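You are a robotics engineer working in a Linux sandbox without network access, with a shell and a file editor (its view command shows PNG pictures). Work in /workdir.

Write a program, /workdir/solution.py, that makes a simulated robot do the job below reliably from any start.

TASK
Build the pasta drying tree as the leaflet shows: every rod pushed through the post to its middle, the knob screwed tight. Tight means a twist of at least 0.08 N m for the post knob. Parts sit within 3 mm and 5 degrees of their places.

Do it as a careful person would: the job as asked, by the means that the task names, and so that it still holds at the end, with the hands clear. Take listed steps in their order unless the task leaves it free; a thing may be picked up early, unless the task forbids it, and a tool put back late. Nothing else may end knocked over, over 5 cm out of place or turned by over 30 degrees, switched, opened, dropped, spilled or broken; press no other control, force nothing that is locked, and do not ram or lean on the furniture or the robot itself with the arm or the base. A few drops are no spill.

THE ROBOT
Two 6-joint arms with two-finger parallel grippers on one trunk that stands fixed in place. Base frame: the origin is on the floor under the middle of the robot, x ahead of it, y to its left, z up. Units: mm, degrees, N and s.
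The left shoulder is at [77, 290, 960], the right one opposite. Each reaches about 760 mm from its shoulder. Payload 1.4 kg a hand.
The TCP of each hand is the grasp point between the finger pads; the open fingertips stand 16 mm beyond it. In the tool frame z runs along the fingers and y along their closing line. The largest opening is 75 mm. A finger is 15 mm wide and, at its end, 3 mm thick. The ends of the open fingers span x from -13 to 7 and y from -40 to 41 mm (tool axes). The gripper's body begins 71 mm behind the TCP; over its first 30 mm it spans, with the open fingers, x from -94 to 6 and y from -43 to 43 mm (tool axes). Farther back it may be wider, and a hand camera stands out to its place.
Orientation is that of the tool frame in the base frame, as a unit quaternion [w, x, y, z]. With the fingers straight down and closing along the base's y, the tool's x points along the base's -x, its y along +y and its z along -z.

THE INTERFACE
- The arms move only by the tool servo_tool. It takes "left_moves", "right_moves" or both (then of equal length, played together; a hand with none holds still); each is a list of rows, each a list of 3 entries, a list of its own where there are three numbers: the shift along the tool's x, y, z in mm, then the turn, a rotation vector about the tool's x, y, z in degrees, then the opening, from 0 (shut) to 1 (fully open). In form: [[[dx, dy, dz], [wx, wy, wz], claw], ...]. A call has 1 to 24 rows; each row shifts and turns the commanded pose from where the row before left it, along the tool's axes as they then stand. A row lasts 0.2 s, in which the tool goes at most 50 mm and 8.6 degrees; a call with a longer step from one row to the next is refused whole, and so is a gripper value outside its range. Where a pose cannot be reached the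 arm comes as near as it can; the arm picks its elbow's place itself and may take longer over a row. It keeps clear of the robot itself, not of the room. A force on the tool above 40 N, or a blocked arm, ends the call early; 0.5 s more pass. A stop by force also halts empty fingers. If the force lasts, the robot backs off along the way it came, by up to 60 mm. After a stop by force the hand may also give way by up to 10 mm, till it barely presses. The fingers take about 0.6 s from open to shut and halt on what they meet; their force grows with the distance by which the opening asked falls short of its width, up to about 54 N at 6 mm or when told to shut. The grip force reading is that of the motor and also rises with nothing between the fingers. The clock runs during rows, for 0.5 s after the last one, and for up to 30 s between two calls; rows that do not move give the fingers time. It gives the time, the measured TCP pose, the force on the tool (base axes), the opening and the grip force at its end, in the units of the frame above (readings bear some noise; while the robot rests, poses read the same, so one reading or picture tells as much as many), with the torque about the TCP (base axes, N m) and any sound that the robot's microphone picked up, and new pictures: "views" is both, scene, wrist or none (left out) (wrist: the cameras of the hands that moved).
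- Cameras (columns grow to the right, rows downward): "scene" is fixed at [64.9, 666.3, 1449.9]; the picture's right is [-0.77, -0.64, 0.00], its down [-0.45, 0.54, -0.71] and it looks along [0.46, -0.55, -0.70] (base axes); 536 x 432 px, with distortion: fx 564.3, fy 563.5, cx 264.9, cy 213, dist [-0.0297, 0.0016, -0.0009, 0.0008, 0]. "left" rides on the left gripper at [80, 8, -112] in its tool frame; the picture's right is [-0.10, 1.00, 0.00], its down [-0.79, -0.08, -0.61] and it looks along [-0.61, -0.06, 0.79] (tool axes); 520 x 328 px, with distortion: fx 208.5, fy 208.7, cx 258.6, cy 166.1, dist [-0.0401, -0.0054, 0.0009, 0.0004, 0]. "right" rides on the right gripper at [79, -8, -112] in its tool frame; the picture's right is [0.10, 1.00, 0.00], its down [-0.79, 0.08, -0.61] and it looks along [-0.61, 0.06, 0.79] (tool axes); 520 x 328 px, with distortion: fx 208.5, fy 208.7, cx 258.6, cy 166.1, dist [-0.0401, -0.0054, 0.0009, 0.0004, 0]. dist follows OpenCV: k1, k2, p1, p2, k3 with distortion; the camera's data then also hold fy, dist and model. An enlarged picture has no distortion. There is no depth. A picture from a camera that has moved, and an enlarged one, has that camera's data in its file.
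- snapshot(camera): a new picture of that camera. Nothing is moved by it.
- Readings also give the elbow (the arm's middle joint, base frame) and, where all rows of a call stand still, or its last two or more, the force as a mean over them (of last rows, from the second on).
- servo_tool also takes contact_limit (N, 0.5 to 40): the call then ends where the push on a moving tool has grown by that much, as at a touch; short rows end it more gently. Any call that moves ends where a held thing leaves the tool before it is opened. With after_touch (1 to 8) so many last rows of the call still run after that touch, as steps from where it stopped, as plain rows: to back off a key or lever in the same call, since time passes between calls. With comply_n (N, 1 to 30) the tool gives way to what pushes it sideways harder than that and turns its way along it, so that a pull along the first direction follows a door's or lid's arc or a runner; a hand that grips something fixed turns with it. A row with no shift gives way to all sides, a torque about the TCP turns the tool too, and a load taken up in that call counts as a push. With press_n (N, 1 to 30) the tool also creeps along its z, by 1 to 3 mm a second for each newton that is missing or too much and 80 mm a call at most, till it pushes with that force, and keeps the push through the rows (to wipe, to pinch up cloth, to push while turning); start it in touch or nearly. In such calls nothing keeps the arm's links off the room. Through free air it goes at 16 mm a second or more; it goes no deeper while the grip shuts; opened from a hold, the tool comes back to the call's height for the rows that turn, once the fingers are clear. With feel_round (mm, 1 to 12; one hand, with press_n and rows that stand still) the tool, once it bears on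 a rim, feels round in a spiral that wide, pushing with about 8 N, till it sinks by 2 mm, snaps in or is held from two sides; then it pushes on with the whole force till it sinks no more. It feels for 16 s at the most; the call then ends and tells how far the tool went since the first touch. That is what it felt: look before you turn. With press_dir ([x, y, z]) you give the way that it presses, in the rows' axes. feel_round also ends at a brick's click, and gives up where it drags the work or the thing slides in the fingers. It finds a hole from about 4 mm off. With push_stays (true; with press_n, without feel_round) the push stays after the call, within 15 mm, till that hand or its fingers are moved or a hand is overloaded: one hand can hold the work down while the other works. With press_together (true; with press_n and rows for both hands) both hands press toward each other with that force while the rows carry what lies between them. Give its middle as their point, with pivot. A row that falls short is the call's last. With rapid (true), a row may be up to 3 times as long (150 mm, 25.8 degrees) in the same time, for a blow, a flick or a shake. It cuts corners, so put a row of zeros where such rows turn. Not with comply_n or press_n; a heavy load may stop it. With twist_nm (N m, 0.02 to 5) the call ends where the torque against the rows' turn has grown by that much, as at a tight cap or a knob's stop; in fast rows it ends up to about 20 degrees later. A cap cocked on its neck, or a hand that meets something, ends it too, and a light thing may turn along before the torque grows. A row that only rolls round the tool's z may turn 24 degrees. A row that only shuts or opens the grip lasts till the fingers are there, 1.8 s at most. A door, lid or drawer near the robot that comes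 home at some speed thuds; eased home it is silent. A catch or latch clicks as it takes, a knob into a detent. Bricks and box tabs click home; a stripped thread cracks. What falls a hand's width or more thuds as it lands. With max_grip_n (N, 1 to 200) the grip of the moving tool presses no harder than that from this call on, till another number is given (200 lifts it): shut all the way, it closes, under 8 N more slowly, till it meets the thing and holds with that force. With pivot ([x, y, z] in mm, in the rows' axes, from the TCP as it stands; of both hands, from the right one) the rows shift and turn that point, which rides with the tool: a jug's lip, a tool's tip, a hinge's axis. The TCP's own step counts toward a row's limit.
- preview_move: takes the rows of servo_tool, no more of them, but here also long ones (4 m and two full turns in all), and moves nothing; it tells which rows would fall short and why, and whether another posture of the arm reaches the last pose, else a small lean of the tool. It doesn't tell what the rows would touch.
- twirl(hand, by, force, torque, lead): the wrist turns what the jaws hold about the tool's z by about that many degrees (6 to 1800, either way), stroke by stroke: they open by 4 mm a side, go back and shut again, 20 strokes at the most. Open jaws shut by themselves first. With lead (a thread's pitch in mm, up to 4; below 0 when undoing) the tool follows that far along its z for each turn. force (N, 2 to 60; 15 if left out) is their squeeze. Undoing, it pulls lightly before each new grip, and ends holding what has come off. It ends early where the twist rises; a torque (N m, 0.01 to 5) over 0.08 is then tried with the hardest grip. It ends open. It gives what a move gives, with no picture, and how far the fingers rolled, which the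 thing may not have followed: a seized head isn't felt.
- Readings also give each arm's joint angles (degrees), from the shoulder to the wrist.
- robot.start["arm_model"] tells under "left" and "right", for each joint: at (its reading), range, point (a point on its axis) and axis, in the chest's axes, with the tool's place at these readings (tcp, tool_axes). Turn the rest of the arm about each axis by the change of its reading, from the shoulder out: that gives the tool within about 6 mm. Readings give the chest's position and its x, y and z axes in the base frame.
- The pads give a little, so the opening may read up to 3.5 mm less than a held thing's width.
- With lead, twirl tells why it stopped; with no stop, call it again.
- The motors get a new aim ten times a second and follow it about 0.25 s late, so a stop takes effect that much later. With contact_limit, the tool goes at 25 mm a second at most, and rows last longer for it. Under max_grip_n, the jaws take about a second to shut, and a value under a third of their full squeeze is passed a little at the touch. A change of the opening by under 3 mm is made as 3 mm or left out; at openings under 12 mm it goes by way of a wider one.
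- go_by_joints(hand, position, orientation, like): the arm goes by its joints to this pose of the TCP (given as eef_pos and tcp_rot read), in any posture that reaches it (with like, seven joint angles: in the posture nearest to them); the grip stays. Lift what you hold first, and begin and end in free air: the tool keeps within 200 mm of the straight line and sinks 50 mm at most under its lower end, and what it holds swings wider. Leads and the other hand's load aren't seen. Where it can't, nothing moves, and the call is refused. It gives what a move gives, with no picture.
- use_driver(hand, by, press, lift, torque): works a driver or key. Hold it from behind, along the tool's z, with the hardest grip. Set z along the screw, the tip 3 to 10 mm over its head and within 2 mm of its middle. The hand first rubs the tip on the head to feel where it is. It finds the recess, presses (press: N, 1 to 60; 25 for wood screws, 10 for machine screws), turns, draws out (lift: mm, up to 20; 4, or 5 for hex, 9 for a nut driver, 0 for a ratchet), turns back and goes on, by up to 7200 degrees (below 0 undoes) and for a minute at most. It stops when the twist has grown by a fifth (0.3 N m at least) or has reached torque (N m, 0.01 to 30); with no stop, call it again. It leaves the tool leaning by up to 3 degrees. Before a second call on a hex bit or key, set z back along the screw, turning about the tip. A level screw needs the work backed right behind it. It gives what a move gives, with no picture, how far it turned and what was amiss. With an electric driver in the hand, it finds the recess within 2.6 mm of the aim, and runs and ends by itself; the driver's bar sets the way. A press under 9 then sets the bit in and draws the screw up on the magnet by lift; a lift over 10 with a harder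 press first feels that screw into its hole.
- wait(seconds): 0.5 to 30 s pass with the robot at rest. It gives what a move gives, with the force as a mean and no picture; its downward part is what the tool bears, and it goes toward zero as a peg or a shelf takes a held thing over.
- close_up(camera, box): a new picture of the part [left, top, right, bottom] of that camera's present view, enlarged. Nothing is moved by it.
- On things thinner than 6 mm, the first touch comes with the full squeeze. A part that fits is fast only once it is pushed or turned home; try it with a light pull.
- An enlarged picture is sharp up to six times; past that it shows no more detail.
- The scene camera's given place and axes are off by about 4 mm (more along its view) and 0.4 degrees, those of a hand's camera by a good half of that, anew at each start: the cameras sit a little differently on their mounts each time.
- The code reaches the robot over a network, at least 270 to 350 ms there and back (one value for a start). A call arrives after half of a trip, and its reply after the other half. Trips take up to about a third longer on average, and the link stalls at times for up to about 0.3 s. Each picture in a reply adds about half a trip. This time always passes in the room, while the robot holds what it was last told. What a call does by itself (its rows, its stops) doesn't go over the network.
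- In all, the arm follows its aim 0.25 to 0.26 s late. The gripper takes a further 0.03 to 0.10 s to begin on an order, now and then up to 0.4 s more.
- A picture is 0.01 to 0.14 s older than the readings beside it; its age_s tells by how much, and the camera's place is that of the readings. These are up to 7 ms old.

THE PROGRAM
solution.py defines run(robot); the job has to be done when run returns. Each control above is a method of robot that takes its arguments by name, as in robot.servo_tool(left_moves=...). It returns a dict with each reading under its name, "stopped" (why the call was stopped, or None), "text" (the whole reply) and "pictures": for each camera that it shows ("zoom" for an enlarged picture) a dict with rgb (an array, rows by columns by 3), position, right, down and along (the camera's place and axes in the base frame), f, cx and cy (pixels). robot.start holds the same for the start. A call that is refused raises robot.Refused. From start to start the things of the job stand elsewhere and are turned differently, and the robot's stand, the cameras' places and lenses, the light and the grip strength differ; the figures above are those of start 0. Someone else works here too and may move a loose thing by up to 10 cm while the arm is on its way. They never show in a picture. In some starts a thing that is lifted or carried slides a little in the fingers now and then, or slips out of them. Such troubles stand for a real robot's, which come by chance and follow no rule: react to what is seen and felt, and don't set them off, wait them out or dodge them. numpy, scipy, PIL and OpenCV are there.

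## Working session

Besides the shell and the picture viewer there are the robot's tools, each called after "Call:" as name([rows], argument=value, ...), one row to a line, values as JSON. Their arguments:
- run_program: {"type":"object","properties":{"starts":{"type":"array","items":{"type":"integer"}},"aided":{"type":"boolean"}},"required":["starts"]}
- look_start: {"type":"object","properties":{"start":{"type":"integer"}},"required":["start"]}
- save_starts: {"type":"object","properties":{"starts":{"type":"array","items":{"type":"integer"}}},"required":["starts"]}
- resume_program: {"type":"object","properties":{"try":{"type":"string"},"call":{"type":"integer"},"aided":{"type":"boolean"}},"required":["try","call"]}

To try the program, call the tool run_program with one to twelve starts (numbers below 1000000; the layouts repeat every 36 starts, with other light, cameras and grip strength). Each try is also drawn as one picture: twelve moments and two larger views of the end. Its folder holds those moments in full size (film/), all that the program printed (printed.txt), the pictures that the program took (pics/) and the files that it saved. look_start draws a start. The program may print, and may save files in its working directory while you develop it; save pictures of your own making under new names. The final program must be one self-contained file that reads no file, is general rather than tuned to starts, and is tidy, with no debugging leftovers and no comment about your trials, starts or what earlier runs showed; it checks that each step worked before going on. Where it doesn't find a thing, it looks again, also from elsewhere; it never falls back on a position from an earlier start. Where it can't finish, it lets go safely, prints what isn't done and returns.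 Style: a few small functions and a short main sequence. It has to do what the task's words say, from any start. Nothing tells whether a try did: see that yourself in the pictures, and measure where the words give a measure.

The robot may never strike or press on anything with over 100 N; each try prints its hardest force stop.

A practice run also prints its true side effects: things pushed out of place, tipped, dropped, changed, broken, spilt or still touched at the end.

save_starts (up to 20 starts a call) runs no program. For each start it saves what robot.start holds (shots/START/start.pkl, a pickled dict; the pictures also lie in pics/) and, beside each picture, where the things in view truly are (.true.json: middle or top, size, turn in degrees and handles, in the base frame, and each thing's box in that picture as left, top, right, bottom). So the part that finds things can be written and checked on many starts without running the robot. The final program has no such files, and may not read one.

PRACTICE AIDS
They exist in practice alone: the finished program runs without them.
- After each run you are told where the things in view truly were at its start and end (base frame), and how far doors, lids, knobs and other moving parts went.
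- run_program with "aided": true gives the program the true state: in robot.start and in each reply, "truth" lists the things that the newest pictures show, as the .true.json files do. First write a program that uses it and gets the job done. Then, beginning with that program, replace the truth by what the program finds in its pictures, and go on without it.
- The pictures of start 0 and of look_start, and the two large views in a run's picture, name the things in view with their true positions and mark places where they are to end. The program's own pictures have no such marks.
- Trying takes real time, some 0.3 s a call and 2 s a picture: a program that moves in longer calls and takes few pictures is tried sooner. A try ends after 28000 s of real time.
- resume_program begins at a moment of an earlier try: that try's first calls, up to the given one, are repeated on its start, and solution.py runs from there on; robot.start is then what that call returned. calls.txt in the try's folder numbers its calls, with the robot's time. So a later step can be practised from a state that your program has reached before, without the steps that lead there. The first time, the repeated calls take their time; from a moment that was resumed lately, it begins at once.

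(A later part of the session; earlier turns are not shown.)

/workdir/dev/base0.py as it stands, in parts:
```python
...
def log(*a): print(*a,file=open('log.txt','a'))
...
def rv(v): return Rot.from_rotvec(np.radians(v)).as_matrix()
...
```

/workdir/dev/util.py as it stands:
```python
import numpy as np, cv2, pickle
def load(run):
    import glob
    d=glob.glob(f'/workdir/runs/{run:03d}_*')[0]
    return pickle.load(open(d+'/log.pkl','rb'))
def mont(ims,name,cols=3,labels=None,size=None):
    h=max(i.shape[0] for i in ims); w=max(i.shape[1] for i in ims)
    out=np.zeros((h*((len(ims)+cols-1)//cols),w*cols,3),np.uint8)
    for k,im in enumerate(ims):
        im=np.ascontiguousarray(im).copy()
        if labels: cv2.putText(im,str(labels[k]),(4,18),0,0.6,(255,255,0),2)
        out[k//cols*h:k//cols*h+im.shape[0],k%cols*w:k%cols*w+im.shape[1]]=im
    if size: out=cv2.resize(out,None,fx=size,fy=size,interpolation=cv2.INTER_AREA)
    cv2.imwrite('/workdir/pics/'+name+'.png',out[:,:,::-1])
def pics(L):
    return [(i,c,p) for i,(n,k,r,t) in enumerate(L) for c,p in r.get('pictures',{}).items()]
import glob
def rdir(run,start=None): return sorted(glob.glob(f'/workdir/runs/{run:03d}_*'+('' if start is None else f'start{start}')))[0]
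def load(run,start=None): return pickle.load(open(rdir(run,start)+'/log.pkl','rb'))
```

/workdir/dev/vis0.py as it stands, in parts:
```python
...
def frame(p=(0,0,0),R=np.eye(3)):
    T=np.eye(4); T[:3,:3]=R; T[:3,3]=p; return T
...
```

```bash
cd /workdir/dev; cat > c1.py <<'E'
from util import *; from vis0 import *; import json
np.set_printoptions(precision=2,suppress=True,linewidth=190)
def truth(s):
    T={}
    for c in ['scene','left','right']:
        for t in json.load(open(f'/workdir/shots/{s}/pics/000_{c}.true.json'))['things']: T[(t['name'],tuple(t['centre']))]=t
    return list(T.values())
if __name__=='__main__':
  ims=[]
  for s in range(20):
    d=pickle.load(open(f'../shots/{s}/start.pkl','rb')); row=[]
    for c in('scene','left','right'):
        im=cv2.GaussianBlur(d['pictures'][c]['rgb'].astype(np.float32),(0,0),1)+3
        a=np.log(im[...,0]/im[...,2]); b=np.log(im[...,0]/im[...,1]); l=im.mean(2)
        def med(m): return '%5.2f %5.2f %3d'%(np.median(a[m]),np.median(b[m]),np.median(l[m])) if m.any() else '-'
        g=np.zeros_like(a,bool); g[275:310,200:330]=True
        row.append('B '+med((a<-.33)&(l>50))+' W '+med((b>.3)&(l>40))+('' if c=='scene' else ' G '+med(g)))
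    print('%2d'%s,' | '.join(row)); ims.append(d['pictures']['left' if s%2 else 'right']['rgb'])
  mont(ims,'a',4,list(range(20)),size=.75)
  from scipy.optimize import least_squares
  L=load(5); import kin
  def fk(q,s,c):
    R=lambda ax,a: frame(R=rv(np.eye(3)[ax]*a))
    return frame([c[0],c[1]*s,c[2]])@R(2,-s*q[0])@frame([c[3],0,0])@R(1,q[1])@frame([0,0,c[4]])@R(1,q[2]-90)@frame([c[5],0,c[6]])@R(1,q[3])@frame([c[7],0,0])@R(2,s*(q[4]-90))@R(0,-s*q[5])@frame([c[8],c[10]*s,-c[9]])@R(1,90)
  D=[(np.array(r[h+'_joint angles'])[kin.J],s,r[h+'_eef_pos']) for n,k,r,t in L if 't' in r for h,s in(('left',1),('right',-1))]
  c0=np.array([60,300,960,20,264,245,60,74,166.3,44,0.])
  f=lambda c:np.concatenate([fk(q,s,c)[:3,3]-p for q,s,p in D]+[(c-c0)*2])
  o=least_squares(f,c0); print(o.x,f(c0).std(),o.fun.std())
E
python3 c1.py
```

```text
 0 B -0.37 -0.21  89 W  0.70  0.34  72 | B -0.44 -0.25 109 W  0.64  0.31  80 G -0.20 -0.09  61 | B -0.41 -0.23  94 W  0.65  0.31  82 G -0.15 -0.06  55
 1 B -0.45 -0.17  67 W  0.76  0.34  83 | B -0.34 -0.23  94 W  0.72  0.31  89 G -0.09 -0.07  60 | B - W  0.80  0.38  83 G  0.05  0.03  52
 2 B -0.33 -0.25  93 W  0.78  0.32  70 | B - W  0.75  0.35  90 G -0.03 -0.01  59 | B -0.35 -0.22  97 W  0.71  0.33  76 G -0.02 -0.02  43
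 3 B -0.36 -0.20  91 W  0.72  0.35  81 | B -0.38 -0.22 100 W  0.69  0.33  84 G -0.13 -0.04  61 | B -0.39 -0.22  92 W  0.66  0.32  79 G -0.14 -0.05  42
 4 B -0.44 -0.25  78 W  0.69  0.32  52 | B -0.52 -0.29  85 W - G -0.50 -0.27  49 | B -0.44 -0.24  79 W  0.63  0.31  61 G -0.22 -0.08  45
 5 B -0.38 -0.22  69 W  0.75  0.35  69 | B -0.37 -0.21  99 W  0.75  0.36  68 G -0.04 -0.00  54 | B -0.42 -0.26  84 W  0.71  0.31  68 G -0.13 -0.07  44
 6 B -0.38 -0.22  72 W  0.65  0.32  68 | B -0.43 -0.25  82 W  0.67  0.31  78 G -0.18 -0.08  63 | B -0.36 -0.23 103 W  0.70  0.32  93 G -0.08 -0.05  60
 7 B -0.38 -0.23  60 W  0.70  0.32  55 | B -0.42 -0.26  91 W  0.75  0.32  62 G -0.16 -0.09  49 | B -0.36 -0.22  85 W  0.68  0.31  83 G -0.09 -0.05  52
 8 B -0.35 -0.21  96 W  0.71  0.34  88 | B -0.34 -0.18 133 W  0.72  0.36 111 G -0.05  0.02  66 | B -0.36 -0.20 128 W  0.64  0.32 113 G -0.12 -0.03  72
 9 B -0.40 -0.25 102 W  0.69  0.32  71 | B -0.48 -0.28  82 W  0.83  0.34  46 G -0.24 -0.11  52 | B -0.41 -0.25  90 W  0.65  0.30  79 G -0.17 -0.08  63
10 B -0.46 -0.24  88 W  0.65  0.33  58 | B -0.45 -0.23  91 W  0.60  0.31  90 G -0.21 -0.07  70 | B -0.47 -0.25  70 W  0.60  0.31  67 G -0.22 -0.08  44
11 B -0.35 -0.18 102 W  0.66  0.35  74 | B -0.37 -0.20 104 W  0.69  0.34  88 G -0.10 -0.02  72 | B -0.33 -0.19 131 W  0.76  0.37  95 G -0.00  0.02  64
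12 B -0.45 -0.25  82 W  0.70  0.33  48 | B -0.41 -0.23  84 W  0.66  0.32  81 G -0.19 -0.07  67 | B -0.47 -0.26  95 W  0.64  0.31  68 G -0.22 -0.09  60
13 B -0.38 -0.23  88 W  0.71  0.32  74 | B -0.43 -0.27  86 W  0.71  0.31  66 G -0.18 -0.09  55 | B -0.36 -0.22  81 W  0.70  0.33  71 G -0.11 -0.04  51
14 B -0.42 -0.24  84 W  0.72  0.33  56 | B -0.40 -0.24  98 W  0.66  0.31  89 G -0.16 -0.08  66 | B -0.35 -0.22  81 W  0.70  0.32  75 G -0.05 -0.03  41
15 B -0.36 -0.23  85 W  0.74  0.33  77 | B -0.34 -0.23  93 W  0.75  0.33  67 G -0.06 -0.04  39 | B -0.35 -0.24  85 W  0.74  0.31  65 G -0.06 -0.05  40
16 B -0.37 -0.22  68 W  0.67  0.32  66 | B -0.34 -0.20  93 W  0.68  0.33  89 G -0.11 -0.04  62 | B -0.35 -0.20  82 W  0.68  0.33  79 G -0.12 -0.04  54
17 B -0.35 -0.20  93 W  0.68  0.33  72 | B -0.34 -0.21  83 W  0.75  0.35  67 G -0.03 -0.00  44 | B -0.36 -0.22  87 W  0.73  0.33  70 G -0.07 -0.03  55
18 B -0.41 -0.21  68 W  0.62  0.33  60 | B -0.41 -0.22  86 W  0.64  0.32  75 G -0.14 -0.04  49 | B -0.44 -0.23  92 W  0.61  0.32  79 G -0.18 -0.05  59
19 B -0.40 -0.24  81 W  0.74  0.33  55 | B -0.36 -0.22  91 W  0.67  0.31  92 G -0.14 -0.07  66 | B -0.39 -0.22  82 W  0.65  0.31  82 G -0.16 -0.06  50
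[ 59.97 299.98 959.99  20.   264.03 245.01  59.97  74.   166.28  43.95  -0.01] 0.21238701400946572 0.21029950792219976
```

View /workdir/pics/a.png

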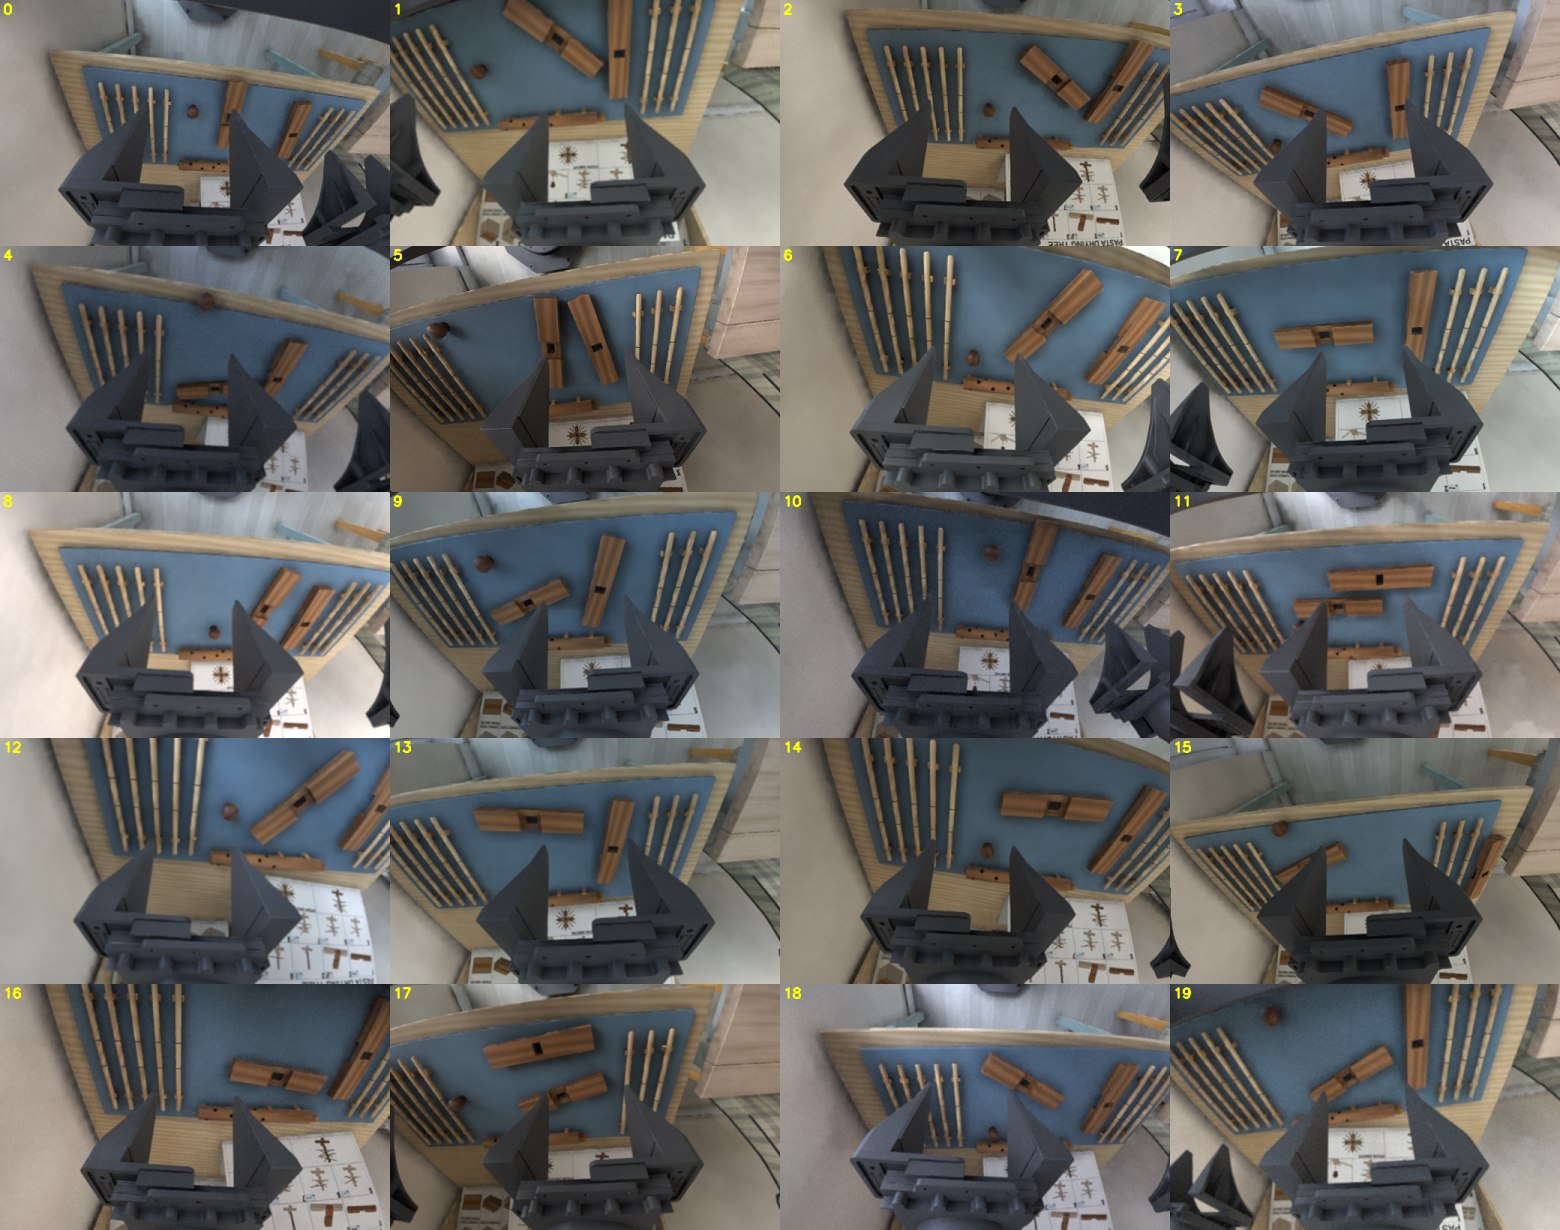

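```bash
mkdir -p /workdir/src; cd /workdir/src; cat > m1_geom.py <<'E'
"""Builds the pasta drying tree: two feet, the post, eight rods and the knob.

Poses are 4 x 4 matrices in the base frame; units are mm, degrees, N and s.
Parts are measured by fitting their known outlines to edges in the pictures.
"""
import itertools

import cv2
import numpy as np
from numpy.linalg import inv, norm
from scipy.optimize import least_squares
from scipy.spatial.distance import cdist
from scipy.spatial.transform import Rotation


class Trouble(Exception):
    """A step did not work."""


# ---------------------------------------------------------------- frames

X, Y, Z = np.eye(3)


def shift(*p):
    T = np.eye(4)
    T[:3, 3] = p[0] if len(p) == 1 else p
    return T


def turn(axis, degrees):
    T = np.eye(4)
    T[:3, :3] = cv2.Rodrigues(np.radians(degrees) * np.asarray(axis, float))[0]
    return T


def twist(v):
    return shift(v[:3]) @ turn(v[3:6], 1)


def untwist(T):
    return np.r_[T[:3, 3], Rotation.from_matrix(T[:3, :3]).as_rotvec(degrees=True)]


def frame(origin, x, z):
    """The pose with this origin and z axis whose x axis is nearest to x."""
    T = shift(origin)
    y = unit(np.cross(z, x))
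    T[:3, :3] = np.column_stack([np.cross(y, unit(z)), y, unit(z)])
    return T


def apply(T, points):
    return np.asarray(points) @ T[:3, :3].T + T[:3, 3]


def unit(v):
    return v / np.maximum(norm(v, axis=-1, keepdims=True), 1e-9)


def heading(v):
    return np.degrees(np.arctan2(v[1], v[0]))


def wrap(degrees, period=360):
    return (degrees + period / 2) % period - period / 2


def ramp(x, low, high):
    return np.clip((x - low) / (high - low), 0, 1)


def grid(*axes):
    return np.array(list(itertools.product(*axes)), float)


# ---------------------------------------------------------------- the kit

TABLE_Z, BOARD_Z = 740, 752
RACK_Y = (-195, -235, -275, -315, -355, 275, 315, 355)
RACK = [shift(0, y, 13) @ turn(Y, 90) for y in RACK_Y]     # rods, in the board's frame
CRADLE = frame([138, 143, 22], Z, -Y)                      # the post, in the board's frame
POST_R, POST_TOP, TENON = 18, 290, (12, 8, 22)             # the post's origin is at its shoulder
HOLES = [shift(0, 0, 130 + 20 * i) @ turn(Z, a) @ turn(Y, 90)
         for i, a in enumerate((0, 90, 45, 135, 22.5, 112.5, 67.5, 157.5))]
ROD_R, ROD_END, ROD_RING = 5, 140, 21
KNOB = np.array([(12, 0), (12, 13), (12.5, 15), (17, 21), (17, 29), (13, 35), (6, 38)], float)

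# An outline is a table with a row for each edge point: place, tangent (anticlockwise
# round the thing as the eye sees it), the kind of edge, and whether the eye can see it.
WOOD, PALE, DARK, BLUE, CREASE = range(5)


def edges(points, tangents, kind, seen=True):
    n = len(points)
    return np.column_stack([points, np.broadcast_to(tangents, (n, 3)),
                            np.broadcast_to(kind, n), np.broadcast_to(seen, n)])


def moved(T, outline):
    return np.column_stack([apply(T, outline[:, :3]), outline[:, 3:6] @ T[:3, :3].T, outline[:, 6:]])


def seen_at(T, shape):
    """The outline of a shape that has the pose T in the eye's frame."""
    return moved(T, shape(inv(T)[:3, 3]))


def line(a, b, n):
    return np.linspace(a, b, n + 2)[1:-1]


def circle(n):
    t = np.arange(n) * 2 * np.pi / n
    return np.column_stack([np.cos(t), np.sin(t), 0 * t])


def ridge(points, n1, n2, eye, kind):
    """The edge between two faces with the normals n1 and n2."""
    a, b = ((unit(eye - points) * n).sum(1) for n in (n1, n2))
    front, back = np.maximum(a, b), np.minimum(a, b)
    return edges(points, np.cross(n1, n2) * np.sign(a - b)[:, None],
                 np.where(back > 0, CREASE, kind), (front > .1) & ((back < 0) | (back > .15)))


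def flanks(r, z0, z1, n, eye, kind):
    """The two sides of a cylinder along z."""
    spread = np.degrees(np.arccos(min(1, r / norm(eye[:2]))))
    feet = [(s, r * turn(Z, heading(eye) + s * spread)[:3, 0]) for s in (1, -1)]
    return np.vstack([edges(line(p + z0 * Z, p + z1 * Z, n), s * Z, kind) for s, p in feet])


def block(low, high, counts, eye, kind):
    corner, out = np.array([low, high], float), []
    for (k, i, j), a, b in itertools.product(((0, 1, 2), (1, 2, 0), (2, 0, 1)), (0, 1), (0, 1)):
        ends = corner.copy()
        ends[:, i], ends[:, j] = corner[a, i], corner[b, j]
        out.append(ridge(line(*ends, counts[k]), np.eye(3)[i] * (2 * a - 1),
                         np.eye(3)[j] * (2 * b - 1), eye, kind))
    return np.vstack(out)


def only(outline, keep):
    outline[:, 7] *= keep
    return outline


def board_shape(eye):
    plate = block([-170, -400, -12], [170, 400, 0], (14, 36, 0), eye, BLUE)
    rods = [moved(T, rod_shape(apply(inv(T), eye), 12)) for T in RACK]
    post = moved(CRADLE, post_shape(apply(inv(CRADLE), eye), 16, 4))
    return np.vstack([only(plate, plate[:, 6] == BLUE), post] + rods)


def foot_shape(eye, notch_up):
    """A foot along x, about its middle."""
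    out = []
    for low, high in ((-110, -22.4), (22.4, 110)):
        b = block([low, -22, -12], [high, 22, 12], (14, 7, 2), eye, WOOD)
        at_notch = np.abs(b[:, 0]) < 22.5
        b[at_notch, 6] = CREASE
        out.append(only(b, ~at_notch | notch_up & (b[:, 2] > 11.9)))
    top = 0 if notch_up else 12
    u, v = (12.4, 8.4) if notch_up else (8.4, 12.4)
    for s in (1, -1):
        out.append(ridge(line([-22, 22 * s, top], [22, 22 * s, top], 6), Z, s * Y, eye, WOOD))
        out.append(edges(line([s * u, -v, top], [s * u, v, top], 5), s * Y, DARK, eye[2] > top))
        out.append(edges(line([-u, s * v, top], [u, s * v, top], 5), -s * X, DARK, eye[2] > top))
    return np.vstack(out)


def post_shape(eye, along=50, round_hole=12):
    out = [flanks(POST_R, 0, POST_TOP, along, eye, WOOD)]
    c = circle(2 * round_hole)
    for z, up in ((0, -Z), (POST_TOP - .5, Z)):
        rim = ridge((POST_R - .3) * c + z * Z, c, up, eye, WOOD)
        out.append(only(rim, rim[:, 6] == WOOD))
    c = circle(round_hole)
    mouth = 5.27 * c + np.outer(np.sqrt(POST_R ** 2 - (5.27 * c[:, 1]) ** 2), Z)
    normal = mouth * [0, 1, 1] / POST_R
    for hole, flip in itertools.product(HOLES, (0, 180)):
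        T = hole @ turn(X, flip)
        facing = (unit(apply(inv(T), eye) - mouth) * normal).sum(1)
        out.append(moved(T, edges(mouth, np.cross(normal, c), DARK, facing > .25)))
    return np.vstack(out)


def rod_shape(eye, along=70):
    """A rod along z, about its middle."""
    c, out = circle(max(6, along // 4)), [flanks(ROD_R, 2 - ROD_END, ROD_END - 2, along, eye, PALE)]
    for s in (1, -1):
        tip = ridge(3.5 * c + s * ROD_END * Z, unit(c + s * Z), s * Z, eye, PALE)
        out.append(only(tip, tip[:, 6] == PALE))
    return np.vstack(out)
E
cat > m2_vision.py <<'E'


# ---------------------------------------------------------------- pictures

class View:
    """A picture, its camera's pose, and soft maps of the colours that matter."""

    def __init__(self, picture, pose, balance):
        self.pose = pose
        self.focal = np.array([picture["f"], picture.get("fy", picture["f"])])
        self.centre = np.array([picture["cx"], picture["cy"]])
        self.dist = picture.get("dist", np.zeros(5))
        self.size = np.array(picture["rgb"].shape[1::-1])
        self.rgb = cv2.GaussianBlur(np.float32(picture["rgb"] * balance), (0, 0), .7) + 3

    def pixel(self, local):
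        """Pixels of points given in the camera's frame."""
        x, y = (local[..., i] / np.maximum(local[..., 2], 1e-3) for i in (0, 1))
        k1, k2, p1, p2 = self.dist[:4]
        r = np.minimum(x * x + y * y, 3.2)
        g = 1 + k1 * r + k2 * r * r
        return np.stack([x * g + 2 * p1 * x * y + p2 * (r + 2 * x * x),
                         y * g + p1 * (r + 2 * y * y) + 2 * p2 * x * y], -1) * self.focal + self.centre

    def project(self, points):
        return self.pixel(apply(inv(self.pose), points))

    def shows(self, uv):
        return ((uv > 2) & (uv < self.size - 3)).all(-1)

    def sample(self, uv):
        flat = np.float32(np.clip(uv, -9, 999)).reshape(len(uv), -1, 2)
        return cv2.remap(self.rgb, flat, None, cv2.INTER_LINEAR,
                         borderMode=cv2.BORDER_REPLICATE).reshape(uv.shape[:-1] + (3,))

    def colours(self, points):
        """Blue, wood and pale at these places; all zero where a place is hidden or out of view."""
        uv = self.project(points)
        return classes(self.sample(uv))[..., :3] * self.shows(uv)[..., None]


def classes(rgb):
    """How far each colour is that of the board, dark wood, pale wood and the robot."""
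    warm, red = np.log(rgb[..., 0] / rgb[..., 2]), np.log(rgb[..., 0] / rgb[..., 1])
    blue, wood = ramp(-red, .12, .19), ramp(red, .19, .26)
    grey = (1 - blue) * ramp(-warm, -.12, -.02) * ramp(-rgb.mean(-1), -125, -105)
    return np.stack([blue, wood, ramp(warm, .12, .27) * (1 - wood), grey], -1)


def white_balance(rgb):
    """Gains that give the board, the bluest large thing in the picture, its own colour."""
    c = cv2.blur(np.float32(rgb), (5, 5)).reshape(-1, 3) + 3
    c = c[c.mean(1) > 45]
    red = np.log(c[:, 0] / c[:, 1])
    board = np.median(c[red < np.percentile(red, 1) + .06], 0)
    return np.exp([-.24, 0, .18]) * board[1] / board


def find_edges(view, outline, reach):
    """For each outline point: the likeliest edge across it, the normal, a weight, and if it shows."""
    uv = view.pixel(outline[:, :3])
    tangent = unit(view.pixel(outline[:, :3] + .1 * outline[:, 3:6]) - uv)
    normal = tangent[:, ::-1] * [-1, 1]
    steps = np.arange(-int(reach) - 4, int(reach) + 5.)
    across = uv[:, None] + steps[:, None] * normal[:, None]
    c = sum(view.sample(across + k * tangent[:, None]) for k in (-1.5, 0, 1.5)) / 3
    slope, steps = norm(c[:, 4:-2] - c[:, 2:-4], axis=2), steps[3:-3]
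    warm, light, grey = np.log(c[..., 0] / c[..., 2]), np.log(c.sum(2)), classes(c)[..., 3]
    inner, outer = warm[:, 1:-5], warm[:, 5:-1]
    darker, clear = light[:, 5:-1] - light[:, 1:-5], 1 - grey[:, 6:]
    likely = np.choose(outline[:, 6:7].astype(int), [
        ramp(inner, -.15, .2) * ramp(inner - outer + np.abs(darker), 0, .15) * clear,
        ramp(inner, 0, .2) * ramp(inner - outer - darker, 0, .2) * clear,
        ramp(darker, .1, .4) * ramp(outer, .1, .3),
        ramp(-inner, .1, .25) * ramp(outer - inner, .1, .4),
        .5 * ramp(np.minimum(inner, outer), .2, .4)])
    peak = (slope >= np.roll(slope, 1, 1)) & (slope > np.roll(slope, -1, 1))
    score = (peak * np.sqrt(slope) * likely * np.exp(-.5 * (steps / reach) ** 2))[:, 1:-1]
    rows, best = np.arange(len(uv)), score.argmax(1) + 1
    a, b, c = (slope[rows, best + k] for k in (-1, 0, 1))
    offset = steps[best] + np.clip(.5 * (a - c) / np.minimum(a - 2 * b + c, -1e-6), -.5, .5)
    hidden = grey[:, len(steps) // 2:len(steps) // 2 + 7].max(1) > .7
    shows = (outline[:, 7] > 0) & (outline[:, 2] > 20) & view.shows(uv)
    weight = shows * ramp(b * likely[rows, best], 4, 20) * (score.max(1) > 0)
    return uv + offset[:, None] * normal, normal, weight, shows & ~hidden


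class Fit:
    """Parameters x that lay the things of a model on the edges in some views.

    model(x) lists (pose, shape) pairs, or (pose, shape, view) for what only one view shows.
    x is drawn to zero with the given spread; reaches are the search widths in pixels.
    """

    def __init__(self, views, model, spread, reaches, start=None):
        self.x = np.zeros(len(spread)) if start is None else np.array(start, float)
        prior = np.diag(1 / np.square(np.array(spread, float)))
        for reach in reaches:
            r, weight, shows, J = self.linearise(views, model, reach)
            step = np.zeros(len(spread))
            for scale in np.geomspace(reach / 2, max(.6, reach / 8), 6):
                w = weight / (1 + ((r + J @ step) / scale) ** 2) ** 2
                self.information = J.T @ (J * w[:, None]) + prior
                step = -np.linalg.solve(self.information, J.T @ (w * r) + prior @ self.x)
            self.x = self.x + step
        self.good = (weight > .2) & (np.abs(r + J @ step) < 1.2)
        self.count, self.shows = self.good.sum(), shows | self.good
        self.share = self.count / max(1, self.shows.sum())
        self.poses = [thing[0] for thing in model(self.x)]

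    def linearise(self, views, model, reach):
        nudged = [model(self.x + d) for d in 1e-3 * np.eye(len(self.x))]
        out, self.owner = [], []
        for view, (k, (pose, shape, *only_in)) in itertools.product(views, enumerate(model(self.x))):
            if only_in and view not in only_in:
                continue
            to_camera = inv(view.pose)
            outline = shape(inv(to_camera @ pose)[:3, 3])
            outline = outline[outline[:, 7] > 0]
            edge, normal, weight, shows = find_edges(view, moved(to_camera @ pose, outline), reach)
            r = [((view.pixel(apply(to_camera @ T, outline[:, :3])) - edge) * normal).sum(1) * (weight > 0)
                 for T in [pose] + [things[k][0] for things in nudged]]
            out.append((r[0], weight, shows, (np.column_stack(r[1:]) - r[0][:, None]) / 1e-3))
            self.owner += [k] * len(weight)
        return [np.concatenate(column) for column in zip(*out)]

    def support(self, k):
        """How many edge points of thing k were found, and what share that is of those in view."""
        mine = np.array(self.owner) == k
        return self.good[mine].sum(), self.good[mine].sum() / max(1, self.shows[mine].sum())


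CELL = 4
MAP_X, MAP_Y = np.arange(60, 800, CELL), np.arange(-640, 640, CELL)


def plan_view(view, z):
    """The picture's colour classes as a map of the level z."""
    return view.colours(np.stack(np.meshgrid(MAP_X, MAP_Y, z, indexing="ij"), -1)[:, :, 0])


def best_matches(plan, template, extent, yaws, count=1):
    """Poses at which a template (a function of x and y) agrees best with a map, best first."""
    ticks = np.arange(-extent, extent + 1, CELL)
    cells = grid(ticks, ticks, [0])
    scores = []
    for yaw in yaws:
        kernel = template(*apply(turn(Z, -yaw), cells).T[:2]).reshape(len(ticks), len(ticks), -1)
        scores.append(sum(cv2.filter2D(np.float32(plan[..., c]), -1, np.float32(kernel[..., c]),
                                       borderType=cv2.BORDER_CONSTANT) for c in range(plan.shape[2])))
    scores, found = np.array(scores), []
    for _ in range(count):
        k, i, j = np.unravel_index(scores.argmax(), scores.shape)
        found.append(shift(MAP_X[i], MAP_Y[j], 0) @ turn(Z, yaws[k]))
        scores[:, max(0, i - 8):i + 9, max(0, j - 8):j + 9] = -np.inf
    return found


def board_template(x, y):
    inside = (np.abs(x) < 170) & (np.abs(y) < 400)
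    rim = (np.abs(x) < 200) & (np.abs(y) < 430) & ~inside
    rod = (np.abs(x) < 140) & (np.abs(y[:, None] - RACK_Y).min(1) < 7)
    return np.column_stack([inside - 2. * rim - 2. * rod, 0 * x, 2. * rim + 3. * rod - inside])


def sight_board(view, guess=None):
    """The board's pose as this view has it, or None. Without a guess it is sought everywhere."""
    if guess is None:
        plan = plan_view(view, BOARD_Z + 8)
        flat = shift(BOARD_Z * Z) @ best_matches(plan, board_template, 440, np.arange(-12, 13, 2))[0]
        guesses = [flat @ shift(x, y, 0) for x, y in grid((0, -15, 15), (0, -20, 20))]
    else:
        guesses = [guess]
    fits = []
    for T in guesses:
        fits.append(Fit([view], lambda x: [(T @ twist(x), board_shape)], [30, 30, 30, 4, 4, 4], (10, 6, 4, 2.5, 2)))
        if fits[-1].share > .7:
            break
    best = max(fits, key=lambda fit: fit.count)
    return best if best.count > 60 and best.share > .4 else None
E
cd ../dev; cat > draw.py <<'E'
def overlay(views,things,scale=1):
    out=[]
    for v in views:
        im=np.uint8(np.clip(v.rgb-3,0,255)); im=cv2.resize(im,None,fx=scale,fy=scale,interpolation=cv2.INTER_CUBIC)
        for pose,shape,*o in things:
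            if o and v not in o: continue
            E=seen_at(inv(v.pose)@pose,shape); E=E[E[:,7]>0]
            if not len(E): continue
            e,n,w,sh=find_edges(v,E,2); uv=v.pixel(E[:,:3]); good=(w>.2)&(np.abs(((uv-e)*n).sum(1))<1.2)
            for p,g,s,ok in zip(uv,good,sh,v.shows(uv)):
                if ok: cv2.circle(im,tuple(int(round(((q+.5)*scale-.5)*8)) for q in p),8,(0,255,0) if g else (255,0,0) if s else (255,255,0),-1,cv2.LINE_AA,3)
        out.append(im)
    return out
def campose(p): return frame(p['position'],np.array(p['right']),np.array(p['along']))
E
cat > lib.py <<'E'
import glob,pickle,json
from util import *
for f in sorted(glob.glob('/workdir/src/m*.py'))+['/workdir/dev/draw.py']: exec(compile(open(f).read(),f,'exec'))
np.set_printoptions(precision=2,suppress=True,linewidth=190)
def truth(s):
    T={}
    for c in ['scene','left','right']:
        for t in json.load(open(f'/workdir/shots/{s}/pics/000_{c}.true.json'))['things']: T[(t['name'],tuple(t['centre']))]=t
    return list(T.values())
E
cat > t1.py <<'E'
from lib import *; import time
ims=[]
for s in range(20):
    d=pickle.load(open(f'../shots/{s}/start.pkl','rb')); b=[t for t in truth(s) if t['name']=='dowel board'][0]; row=[]; t0=time.time()
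    for c in('scene','left','right'):
        p=d['pictures'][c]; v=View(p,campose(p),white_balance(p['rgb'])); f=sight_board(v)
        if f is None: row.append('NONE'); ims+=overlay([v],[]); continue
        u=untwist(f.poses[0])-[*b['centre'][:2],752,0,0,b['yaw']+90]; row.append('%3d %.2f '%(f.count,f.share)+' '.join('%3.0f'%a for a in u))
        if f.share<.55: ims+=overlay([v],[(f.poses[0],board_shape)])
    print('%2d'%s,' | '.join(row),'%.1f'%(time.time()-t0))
print(len(ims)); ims and mont(ims[:9],'a',3)
E
python3 t1.py
```

```text
 0 235 0.90   8  -3  -7  -0   1   0 | 270 0.93   5   8   1  -1   0   4 | 232 0.91   8 -21   5  -2  -1  -0 0.8
 1 204 0.91  -4   2  -5  -0   0  -0 | 262 0.94   3  10  -3   1   1   2 | 194 0.76   1 -30  10   2  -1   0 0.8
 2 256 0.89   6   0  -2  -0  -0  -1 | 229 0.85   3   4   7  -0  -1   2 | 242 0.95 -15   8   4   1   1   3 0.8
 3 256 0.91  10  -4   2  -0  -0  -0 | 242 0.94 -14   6  -7  -3   5   4 | 165 0.88   4  28   3   0  -4   3 0.8
 4 244 0.87 -10 -15  -1  -1   0  -0 | 246 0.92  -5  -6  -1   1   0  -5 | 214 0.93   1  -7   1   2   1  -3 0.8
 5 185 0.88   0   5  -3   0   1   1 | 116 0.66  25  -9   2  -1  -3   4 | 217 0.90   9  -0  -1  -3  -3   4 1.0
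 6 213 0.89  -0  -7 -10  -0   1   0 | 231 0.92  -1  12  -9   2   2   2 | 226 0.91  -1   3   6   1   1  -2 0.8
 7 242 0.81   8  -4   6  -0   0  -1 | 231 0.92  -7   1  -3   0   1  -1 | 220 0.92   4   2   5   0  -2   1 0.8
 8 233 0.91  10 -11  -5  -1   0   0 | 211 0.88 -15 -11  -2  -1   2  -3 | 209 0.82 -15  -1 -11  -1   3   2 0.8
 9 261 0.87  12   2   8  -0  -0  -0 | 242 0.95   8   4  -4   1  -0  -0 | 144 0.74 -26  -8  -3  -0   2   2 0.8
10 238 0.86  -2  -7   0  -0   1   0 | 192 0.72  -9  52  -7   2   3   1 | 245 0.94   6  -9  -0  -0   0  -1 0.8
11 195 0.88   3  -3  -6  -0   0  -0 | 210 0.89   4   1  -2   2  -0  -2 | 225 0.90   3  -1  -3   1   1  -3 0.8
12 206 0.84  -7   5  -7   0   1   0 | 240 0.91   1 -27  11  -3  -1   2 | 172 0.86 -10  -2  -0   0   1   1 0.8
13 216 0.90 -15   4  -1  -0   0  -1 | 233 0.94  -5 -18  12  -3  -1  -2 | 247 0.95   1  -5   3   2   2  -3 0.8
14 244 0.90   2  -3   1  -1   1   0 | 243 0.94   5  11  -5   2   1   2 | 230 0.93   9   6   0   2   0  -3 0.8
15 246 0.88  -2   7  -7  -0   1  -0 | 226 0.89  -3   7  -7   1   1   0 | 206 0.91  -1  -8  -4  -1   1  -1 0.8
16 241 0.83  -3  13  -9   1   0  -0 | 236 0.93  -5   8   4   1   1   0 | 203 0.91  11   7   3   1  -3   2 0.8
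17 187 0.89  -4  -3  -7  -0   0  -0 | 175 0.92   1  -7   2  -1  -0  -1 | 250 0.90   0  -4   3  -1  -0  -1 0.8
18 231 0.88  -0  -1  -4   0   1   0 | 170 0.73  13 -41   7  -2  -0   4 | 198 0.91 -13   5  -7  -0   1   5 0.8
19 272 0.94   3  -5   2  -0  -0   0 | 223 0.91   2  -1   3  -1   1   3 | 187 0.89   6   7   6   2  -0  -2 0.8
0
```

```bash
cd /workdir; ls; ls src dev runs; cat src/m1_geom.py
```

```text
dev
pics
runs
shots
solution.py
src
start0
survey.py
dev:
base0.py
c1.py
cal5.pkl
draw.py
f1.py
f2.py
f3.py
g1.py
g2.py
g3.py
g4.py
g5.py
kin.py
lib.py
plot.py
t1.py
util.py
vis0.py

runs:
002_start1
003_start0
004_start0
005_start0
006_start0
006_start3
007_start0

src:
m1_geom.py
m2_vision.py
"""Builds the pasta drying tree: two feet, the post, eight rods and the knob.

Poses are 4 x 4 matrices in the base frame; units are mm, degrees, N and s.
Parts are measured by fitting their known outlines to edges in the pictures.
"""
import itertools

import cv2
import numpy as np
from numpy.linalg import inv, norm
from scipy.optimize import least_squares
from scipy.spatial.distance import cdist
from scipy.spatial.transform import Rotation


class Trouble(Exception):
    """A step did not work."""


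# ---------------------------------------------------------------- frames

X, Y, Z = np.eye(3)


def shift(*p):
    T = np.eye(4)
    T[:3, 3] = p[0] if len(p) == 1 else p
    return T


def turn(axis, degrees):
    T = np.eye(4)
    T[:3, :3] = cv2.Rodrigues(np.radians(degrees) * np.asarray(axis, float))[0]
    return T


def twist(v):
    return shift(v[:3]) @ turn(v[3:6], 1)


def untwist(T):
    return np.r_[T[:3, 3], Rotation.from_matrix(T[:3, :3]).as_rotvec(degrees=True)]


def frame(origin, x, z):
    """The pose with this origin and z axis whose x axis is nearest to x."""
    T = shift(origin)
    y = unit(np.cross(z, x))
    T[:3, :3] = np.column_stack([np.cross(y, unit(z)), y, unit(z)])
    return T


def apply(T, points):
    return np.asarray(points) @ T[:3, :3].T + T[:3, 3]


def unit(v):
    return v / np.maximum(norm(v, axis=-1, keepdims=True), 1e-9)


def heading(v):
    return np.degrees(np.arctan2(v[1], v[0]))


def wrap(degrees, period=360):
    return (degrees + period / 2) % period - period / 2


def ramp(x, low, high):
    return np.clip((x - low) / (high - low), 0, 1)


def grid(*axes):
    return np.array(list(itertools.product(*axes)), float)


# ---------------------------------------------------------------- the kit

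TABLE_Z, BOARD_Z = 740, 752
RACK_Y = (-195, -235, -275, -315, -355, 275, 315, 355)
RACK = [shift(0, y, 13) @ turn(Y, 90) for y in RACK_Y]     # rods, in the board's frame
CRADLE = frame([138, 143, 22], Z, -Y)                      # the post, in the board's frame
POST_R, POST_TOP, TENON = 18, 290, (12, 8, 22)             # the post's origin is at its shoulder
HOLES = [shift(0, 0, 130 + 20 * i) @ turn(Z, a) @ turn(Y, 90)
         for i, a in enumerate((0, 90, 45, 135, 22.5, 112.5, 67.5, 157.5))]
ROD_R, ROD_END, ROD_RING = 5, 140, 21
KNOB = np.array([(12, 0), (12, 13), (12.5, 15), (17, 21), (17, 29), (13, 35), (6, 38)], float)

# An outline is a table with a row for each edge point: place, tangent (anticlockwise
# round the thing as the eye sees it), the kind of edge, and whether the eye can see it.
WOOD, PALE, DARK, BLUE, CREASE = range(5)


def edges(points, tangents, kind, seen=True):
    n = len(points)
    return np.column_stack([points, np.broadcast_to(tangents, (n, 3)),
                            np.broadcast_to(kind, n), np.broadcast_to(seen, n)])


def moved(T, outline):
    return np.column_stack([apply(T, outline[:, :3]), outline[:, 3:6] @ T[:3, :3].T, outline[:, 6:]])


def seen_at(T, shape):
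    """The outline of a shape that has the pose T in the eye's frame."""
    return moved(T, shape(inv(T)[:3, 3]))


def line(a, b, n):
    return np.linspace(a, b, n + 2)[1:-1]


def circle(n):
    t = np.arange(n) * 2 * np.pi / n
    return np.column_stack([np.cos(t), np.sin(t), 0 * t])


def ridge(points, n1, n2, eye, kind):
    """The edge between two faces with the normals n1 and n2."""
    a, b = ((unit(eye - points) * n).sum(1) for n in (n1, n2))
    front, back = np.maximum(a, b), np.minimum(a, b)
    return edges(points, np.cross(n1, n2) * np.sign(a - b)[:, None],
                 np.where(back > 0, CREASE, kind), (front > .1) & ((back < 0) | (back > .15)))


def flanks(r, z0, z1, n, eye, kind):
    """The two sides of a cylinder along z."""
    spread = np.degrees(np.arccos(min(1, r / norm(eye[:2]))))
    feet = [(s, r * turn(Z, heading(eye) + s * spread)[:3, 0]) for s in (1, -1)]
    return np.vstack([edges(line(p + z0 * Z, p + z1 * Z, n), s * Z, kind) for s, p in feet])


def block(low, high, counts, eye, kind):
    corner, out = np.array([low, high], float), []
    for (k, i, j), a, b in itertools.product(((0, 1, 2), (1, 2, 0), (2, 0, 1)), (0, 1), (0, 1)):
        ends = corner.copy()
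        ends[:, i], ends[:, j] = corner[a, i], corner[b, j]
        out.append(ridge(line(*ends, counts[k]), np.eye(3)[i] * (2 * a - 1),
                         np.eye(3)[j] * (2 * b - 1), eye, kind))
    return np.vstack(out)


def only(outline, keep):
    outline[:, 7] *= keep
    return outline


def board_shape(eye):
    plate = block([-170, -400, -12], [170, 400, 0], (14, 36, 0), eye, BLUE)
    rods = [moved(T, rod_shape(apply(inv(T), eye), 12)) for T in RACK]
    post = moved(CRADLE, post_shape(apply(inv(CRADLE), eye), 16, 4))
    return np.vstack([only(plate, plate[:, 6] == BLUE), post] + rods)


def foot_shape(eye, notch_up):
    """A foot along x, about its middle."""
    out = []
    for low, high in ((-110, -22.4), (22.4, 110)):
        b = block([low, -22, -12], [high, 22, 12], (14, 7, 2), eye, WOOD)
        at_notch = np.abs(b[:, 0]) < 22.5
        b[at_notch, 6] = CREASE
        out.append(only(b, ~at_notch | notch_up & (b[:, 2] > 11.9)))
    top = 0 if notch_up else 12
    u, v = (12.4, 8.4) if notch_up else (8.4, 12.4)
    for s in (1, -1):
        out.append(ridge(line([-22, 22 * s, top], [22, 22 * s, top], 6), Z, s * Y, eye, WOOD))
        out.append(edges(line([s * u, -v, top], [s * u, v, top], 5), s * Y, DARK, eye[2] > top))
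        out.append(edges(line([-u, s * v, top], [u, s * v, top], 5), -s * X, DARK, eye[2] > top))
    return np.vstack(out)


def post_shape(eye, along=50, round_hole=12):
    out = [flanks(POST_R, 0, POST_TOP, along, eye, WOOD)]
    c = circle(2 * round_hole)
    for z, up in ((0, -Z), (POST_TOP - .5, Z)):
        rim = ridge((POST_R - .3) * c + z * Z, c, up, eye, WOOD)
        out.append(only(rim, rim[:, 6] == WOOD))
    c = circle(round_hole)
    mouth = 5.27 * c + np.outer(np.sqrt(POST_R ** 2 - (5.27 * c[:, 1]) ** 2), Z)
    normal = mouth * [0, 1, 1] / POST_R
    for hole, flip in itertools.product(HOLES, (0, 180)):
        T = hole @ turn(X, flip)
        facing = (unit(apply(inv(T), eye) - mouth) * normal).sum(1)
        out.append(moved(T, edges(mouth, np.cross(normal, c), DARK, facing > .25)))
    return np.vstack(out)


def rod_shape(eye, along=70):
    """A rod along z, about its middle."""
    c, out = circle(max(6, along // 4)), [flanks(ROD_R, 2 - ROD_END, ROD_END - 2, along, eye, PALE)]
    for s in (1, -1):
        tip = ridge(3.5 * c + s * ROD_END * Z, unit(c + s * Z), s * Z, eye, PALE)
        out.append(only(tip, tip[:, 6] == PALE))
    return np.vstack(out)
```

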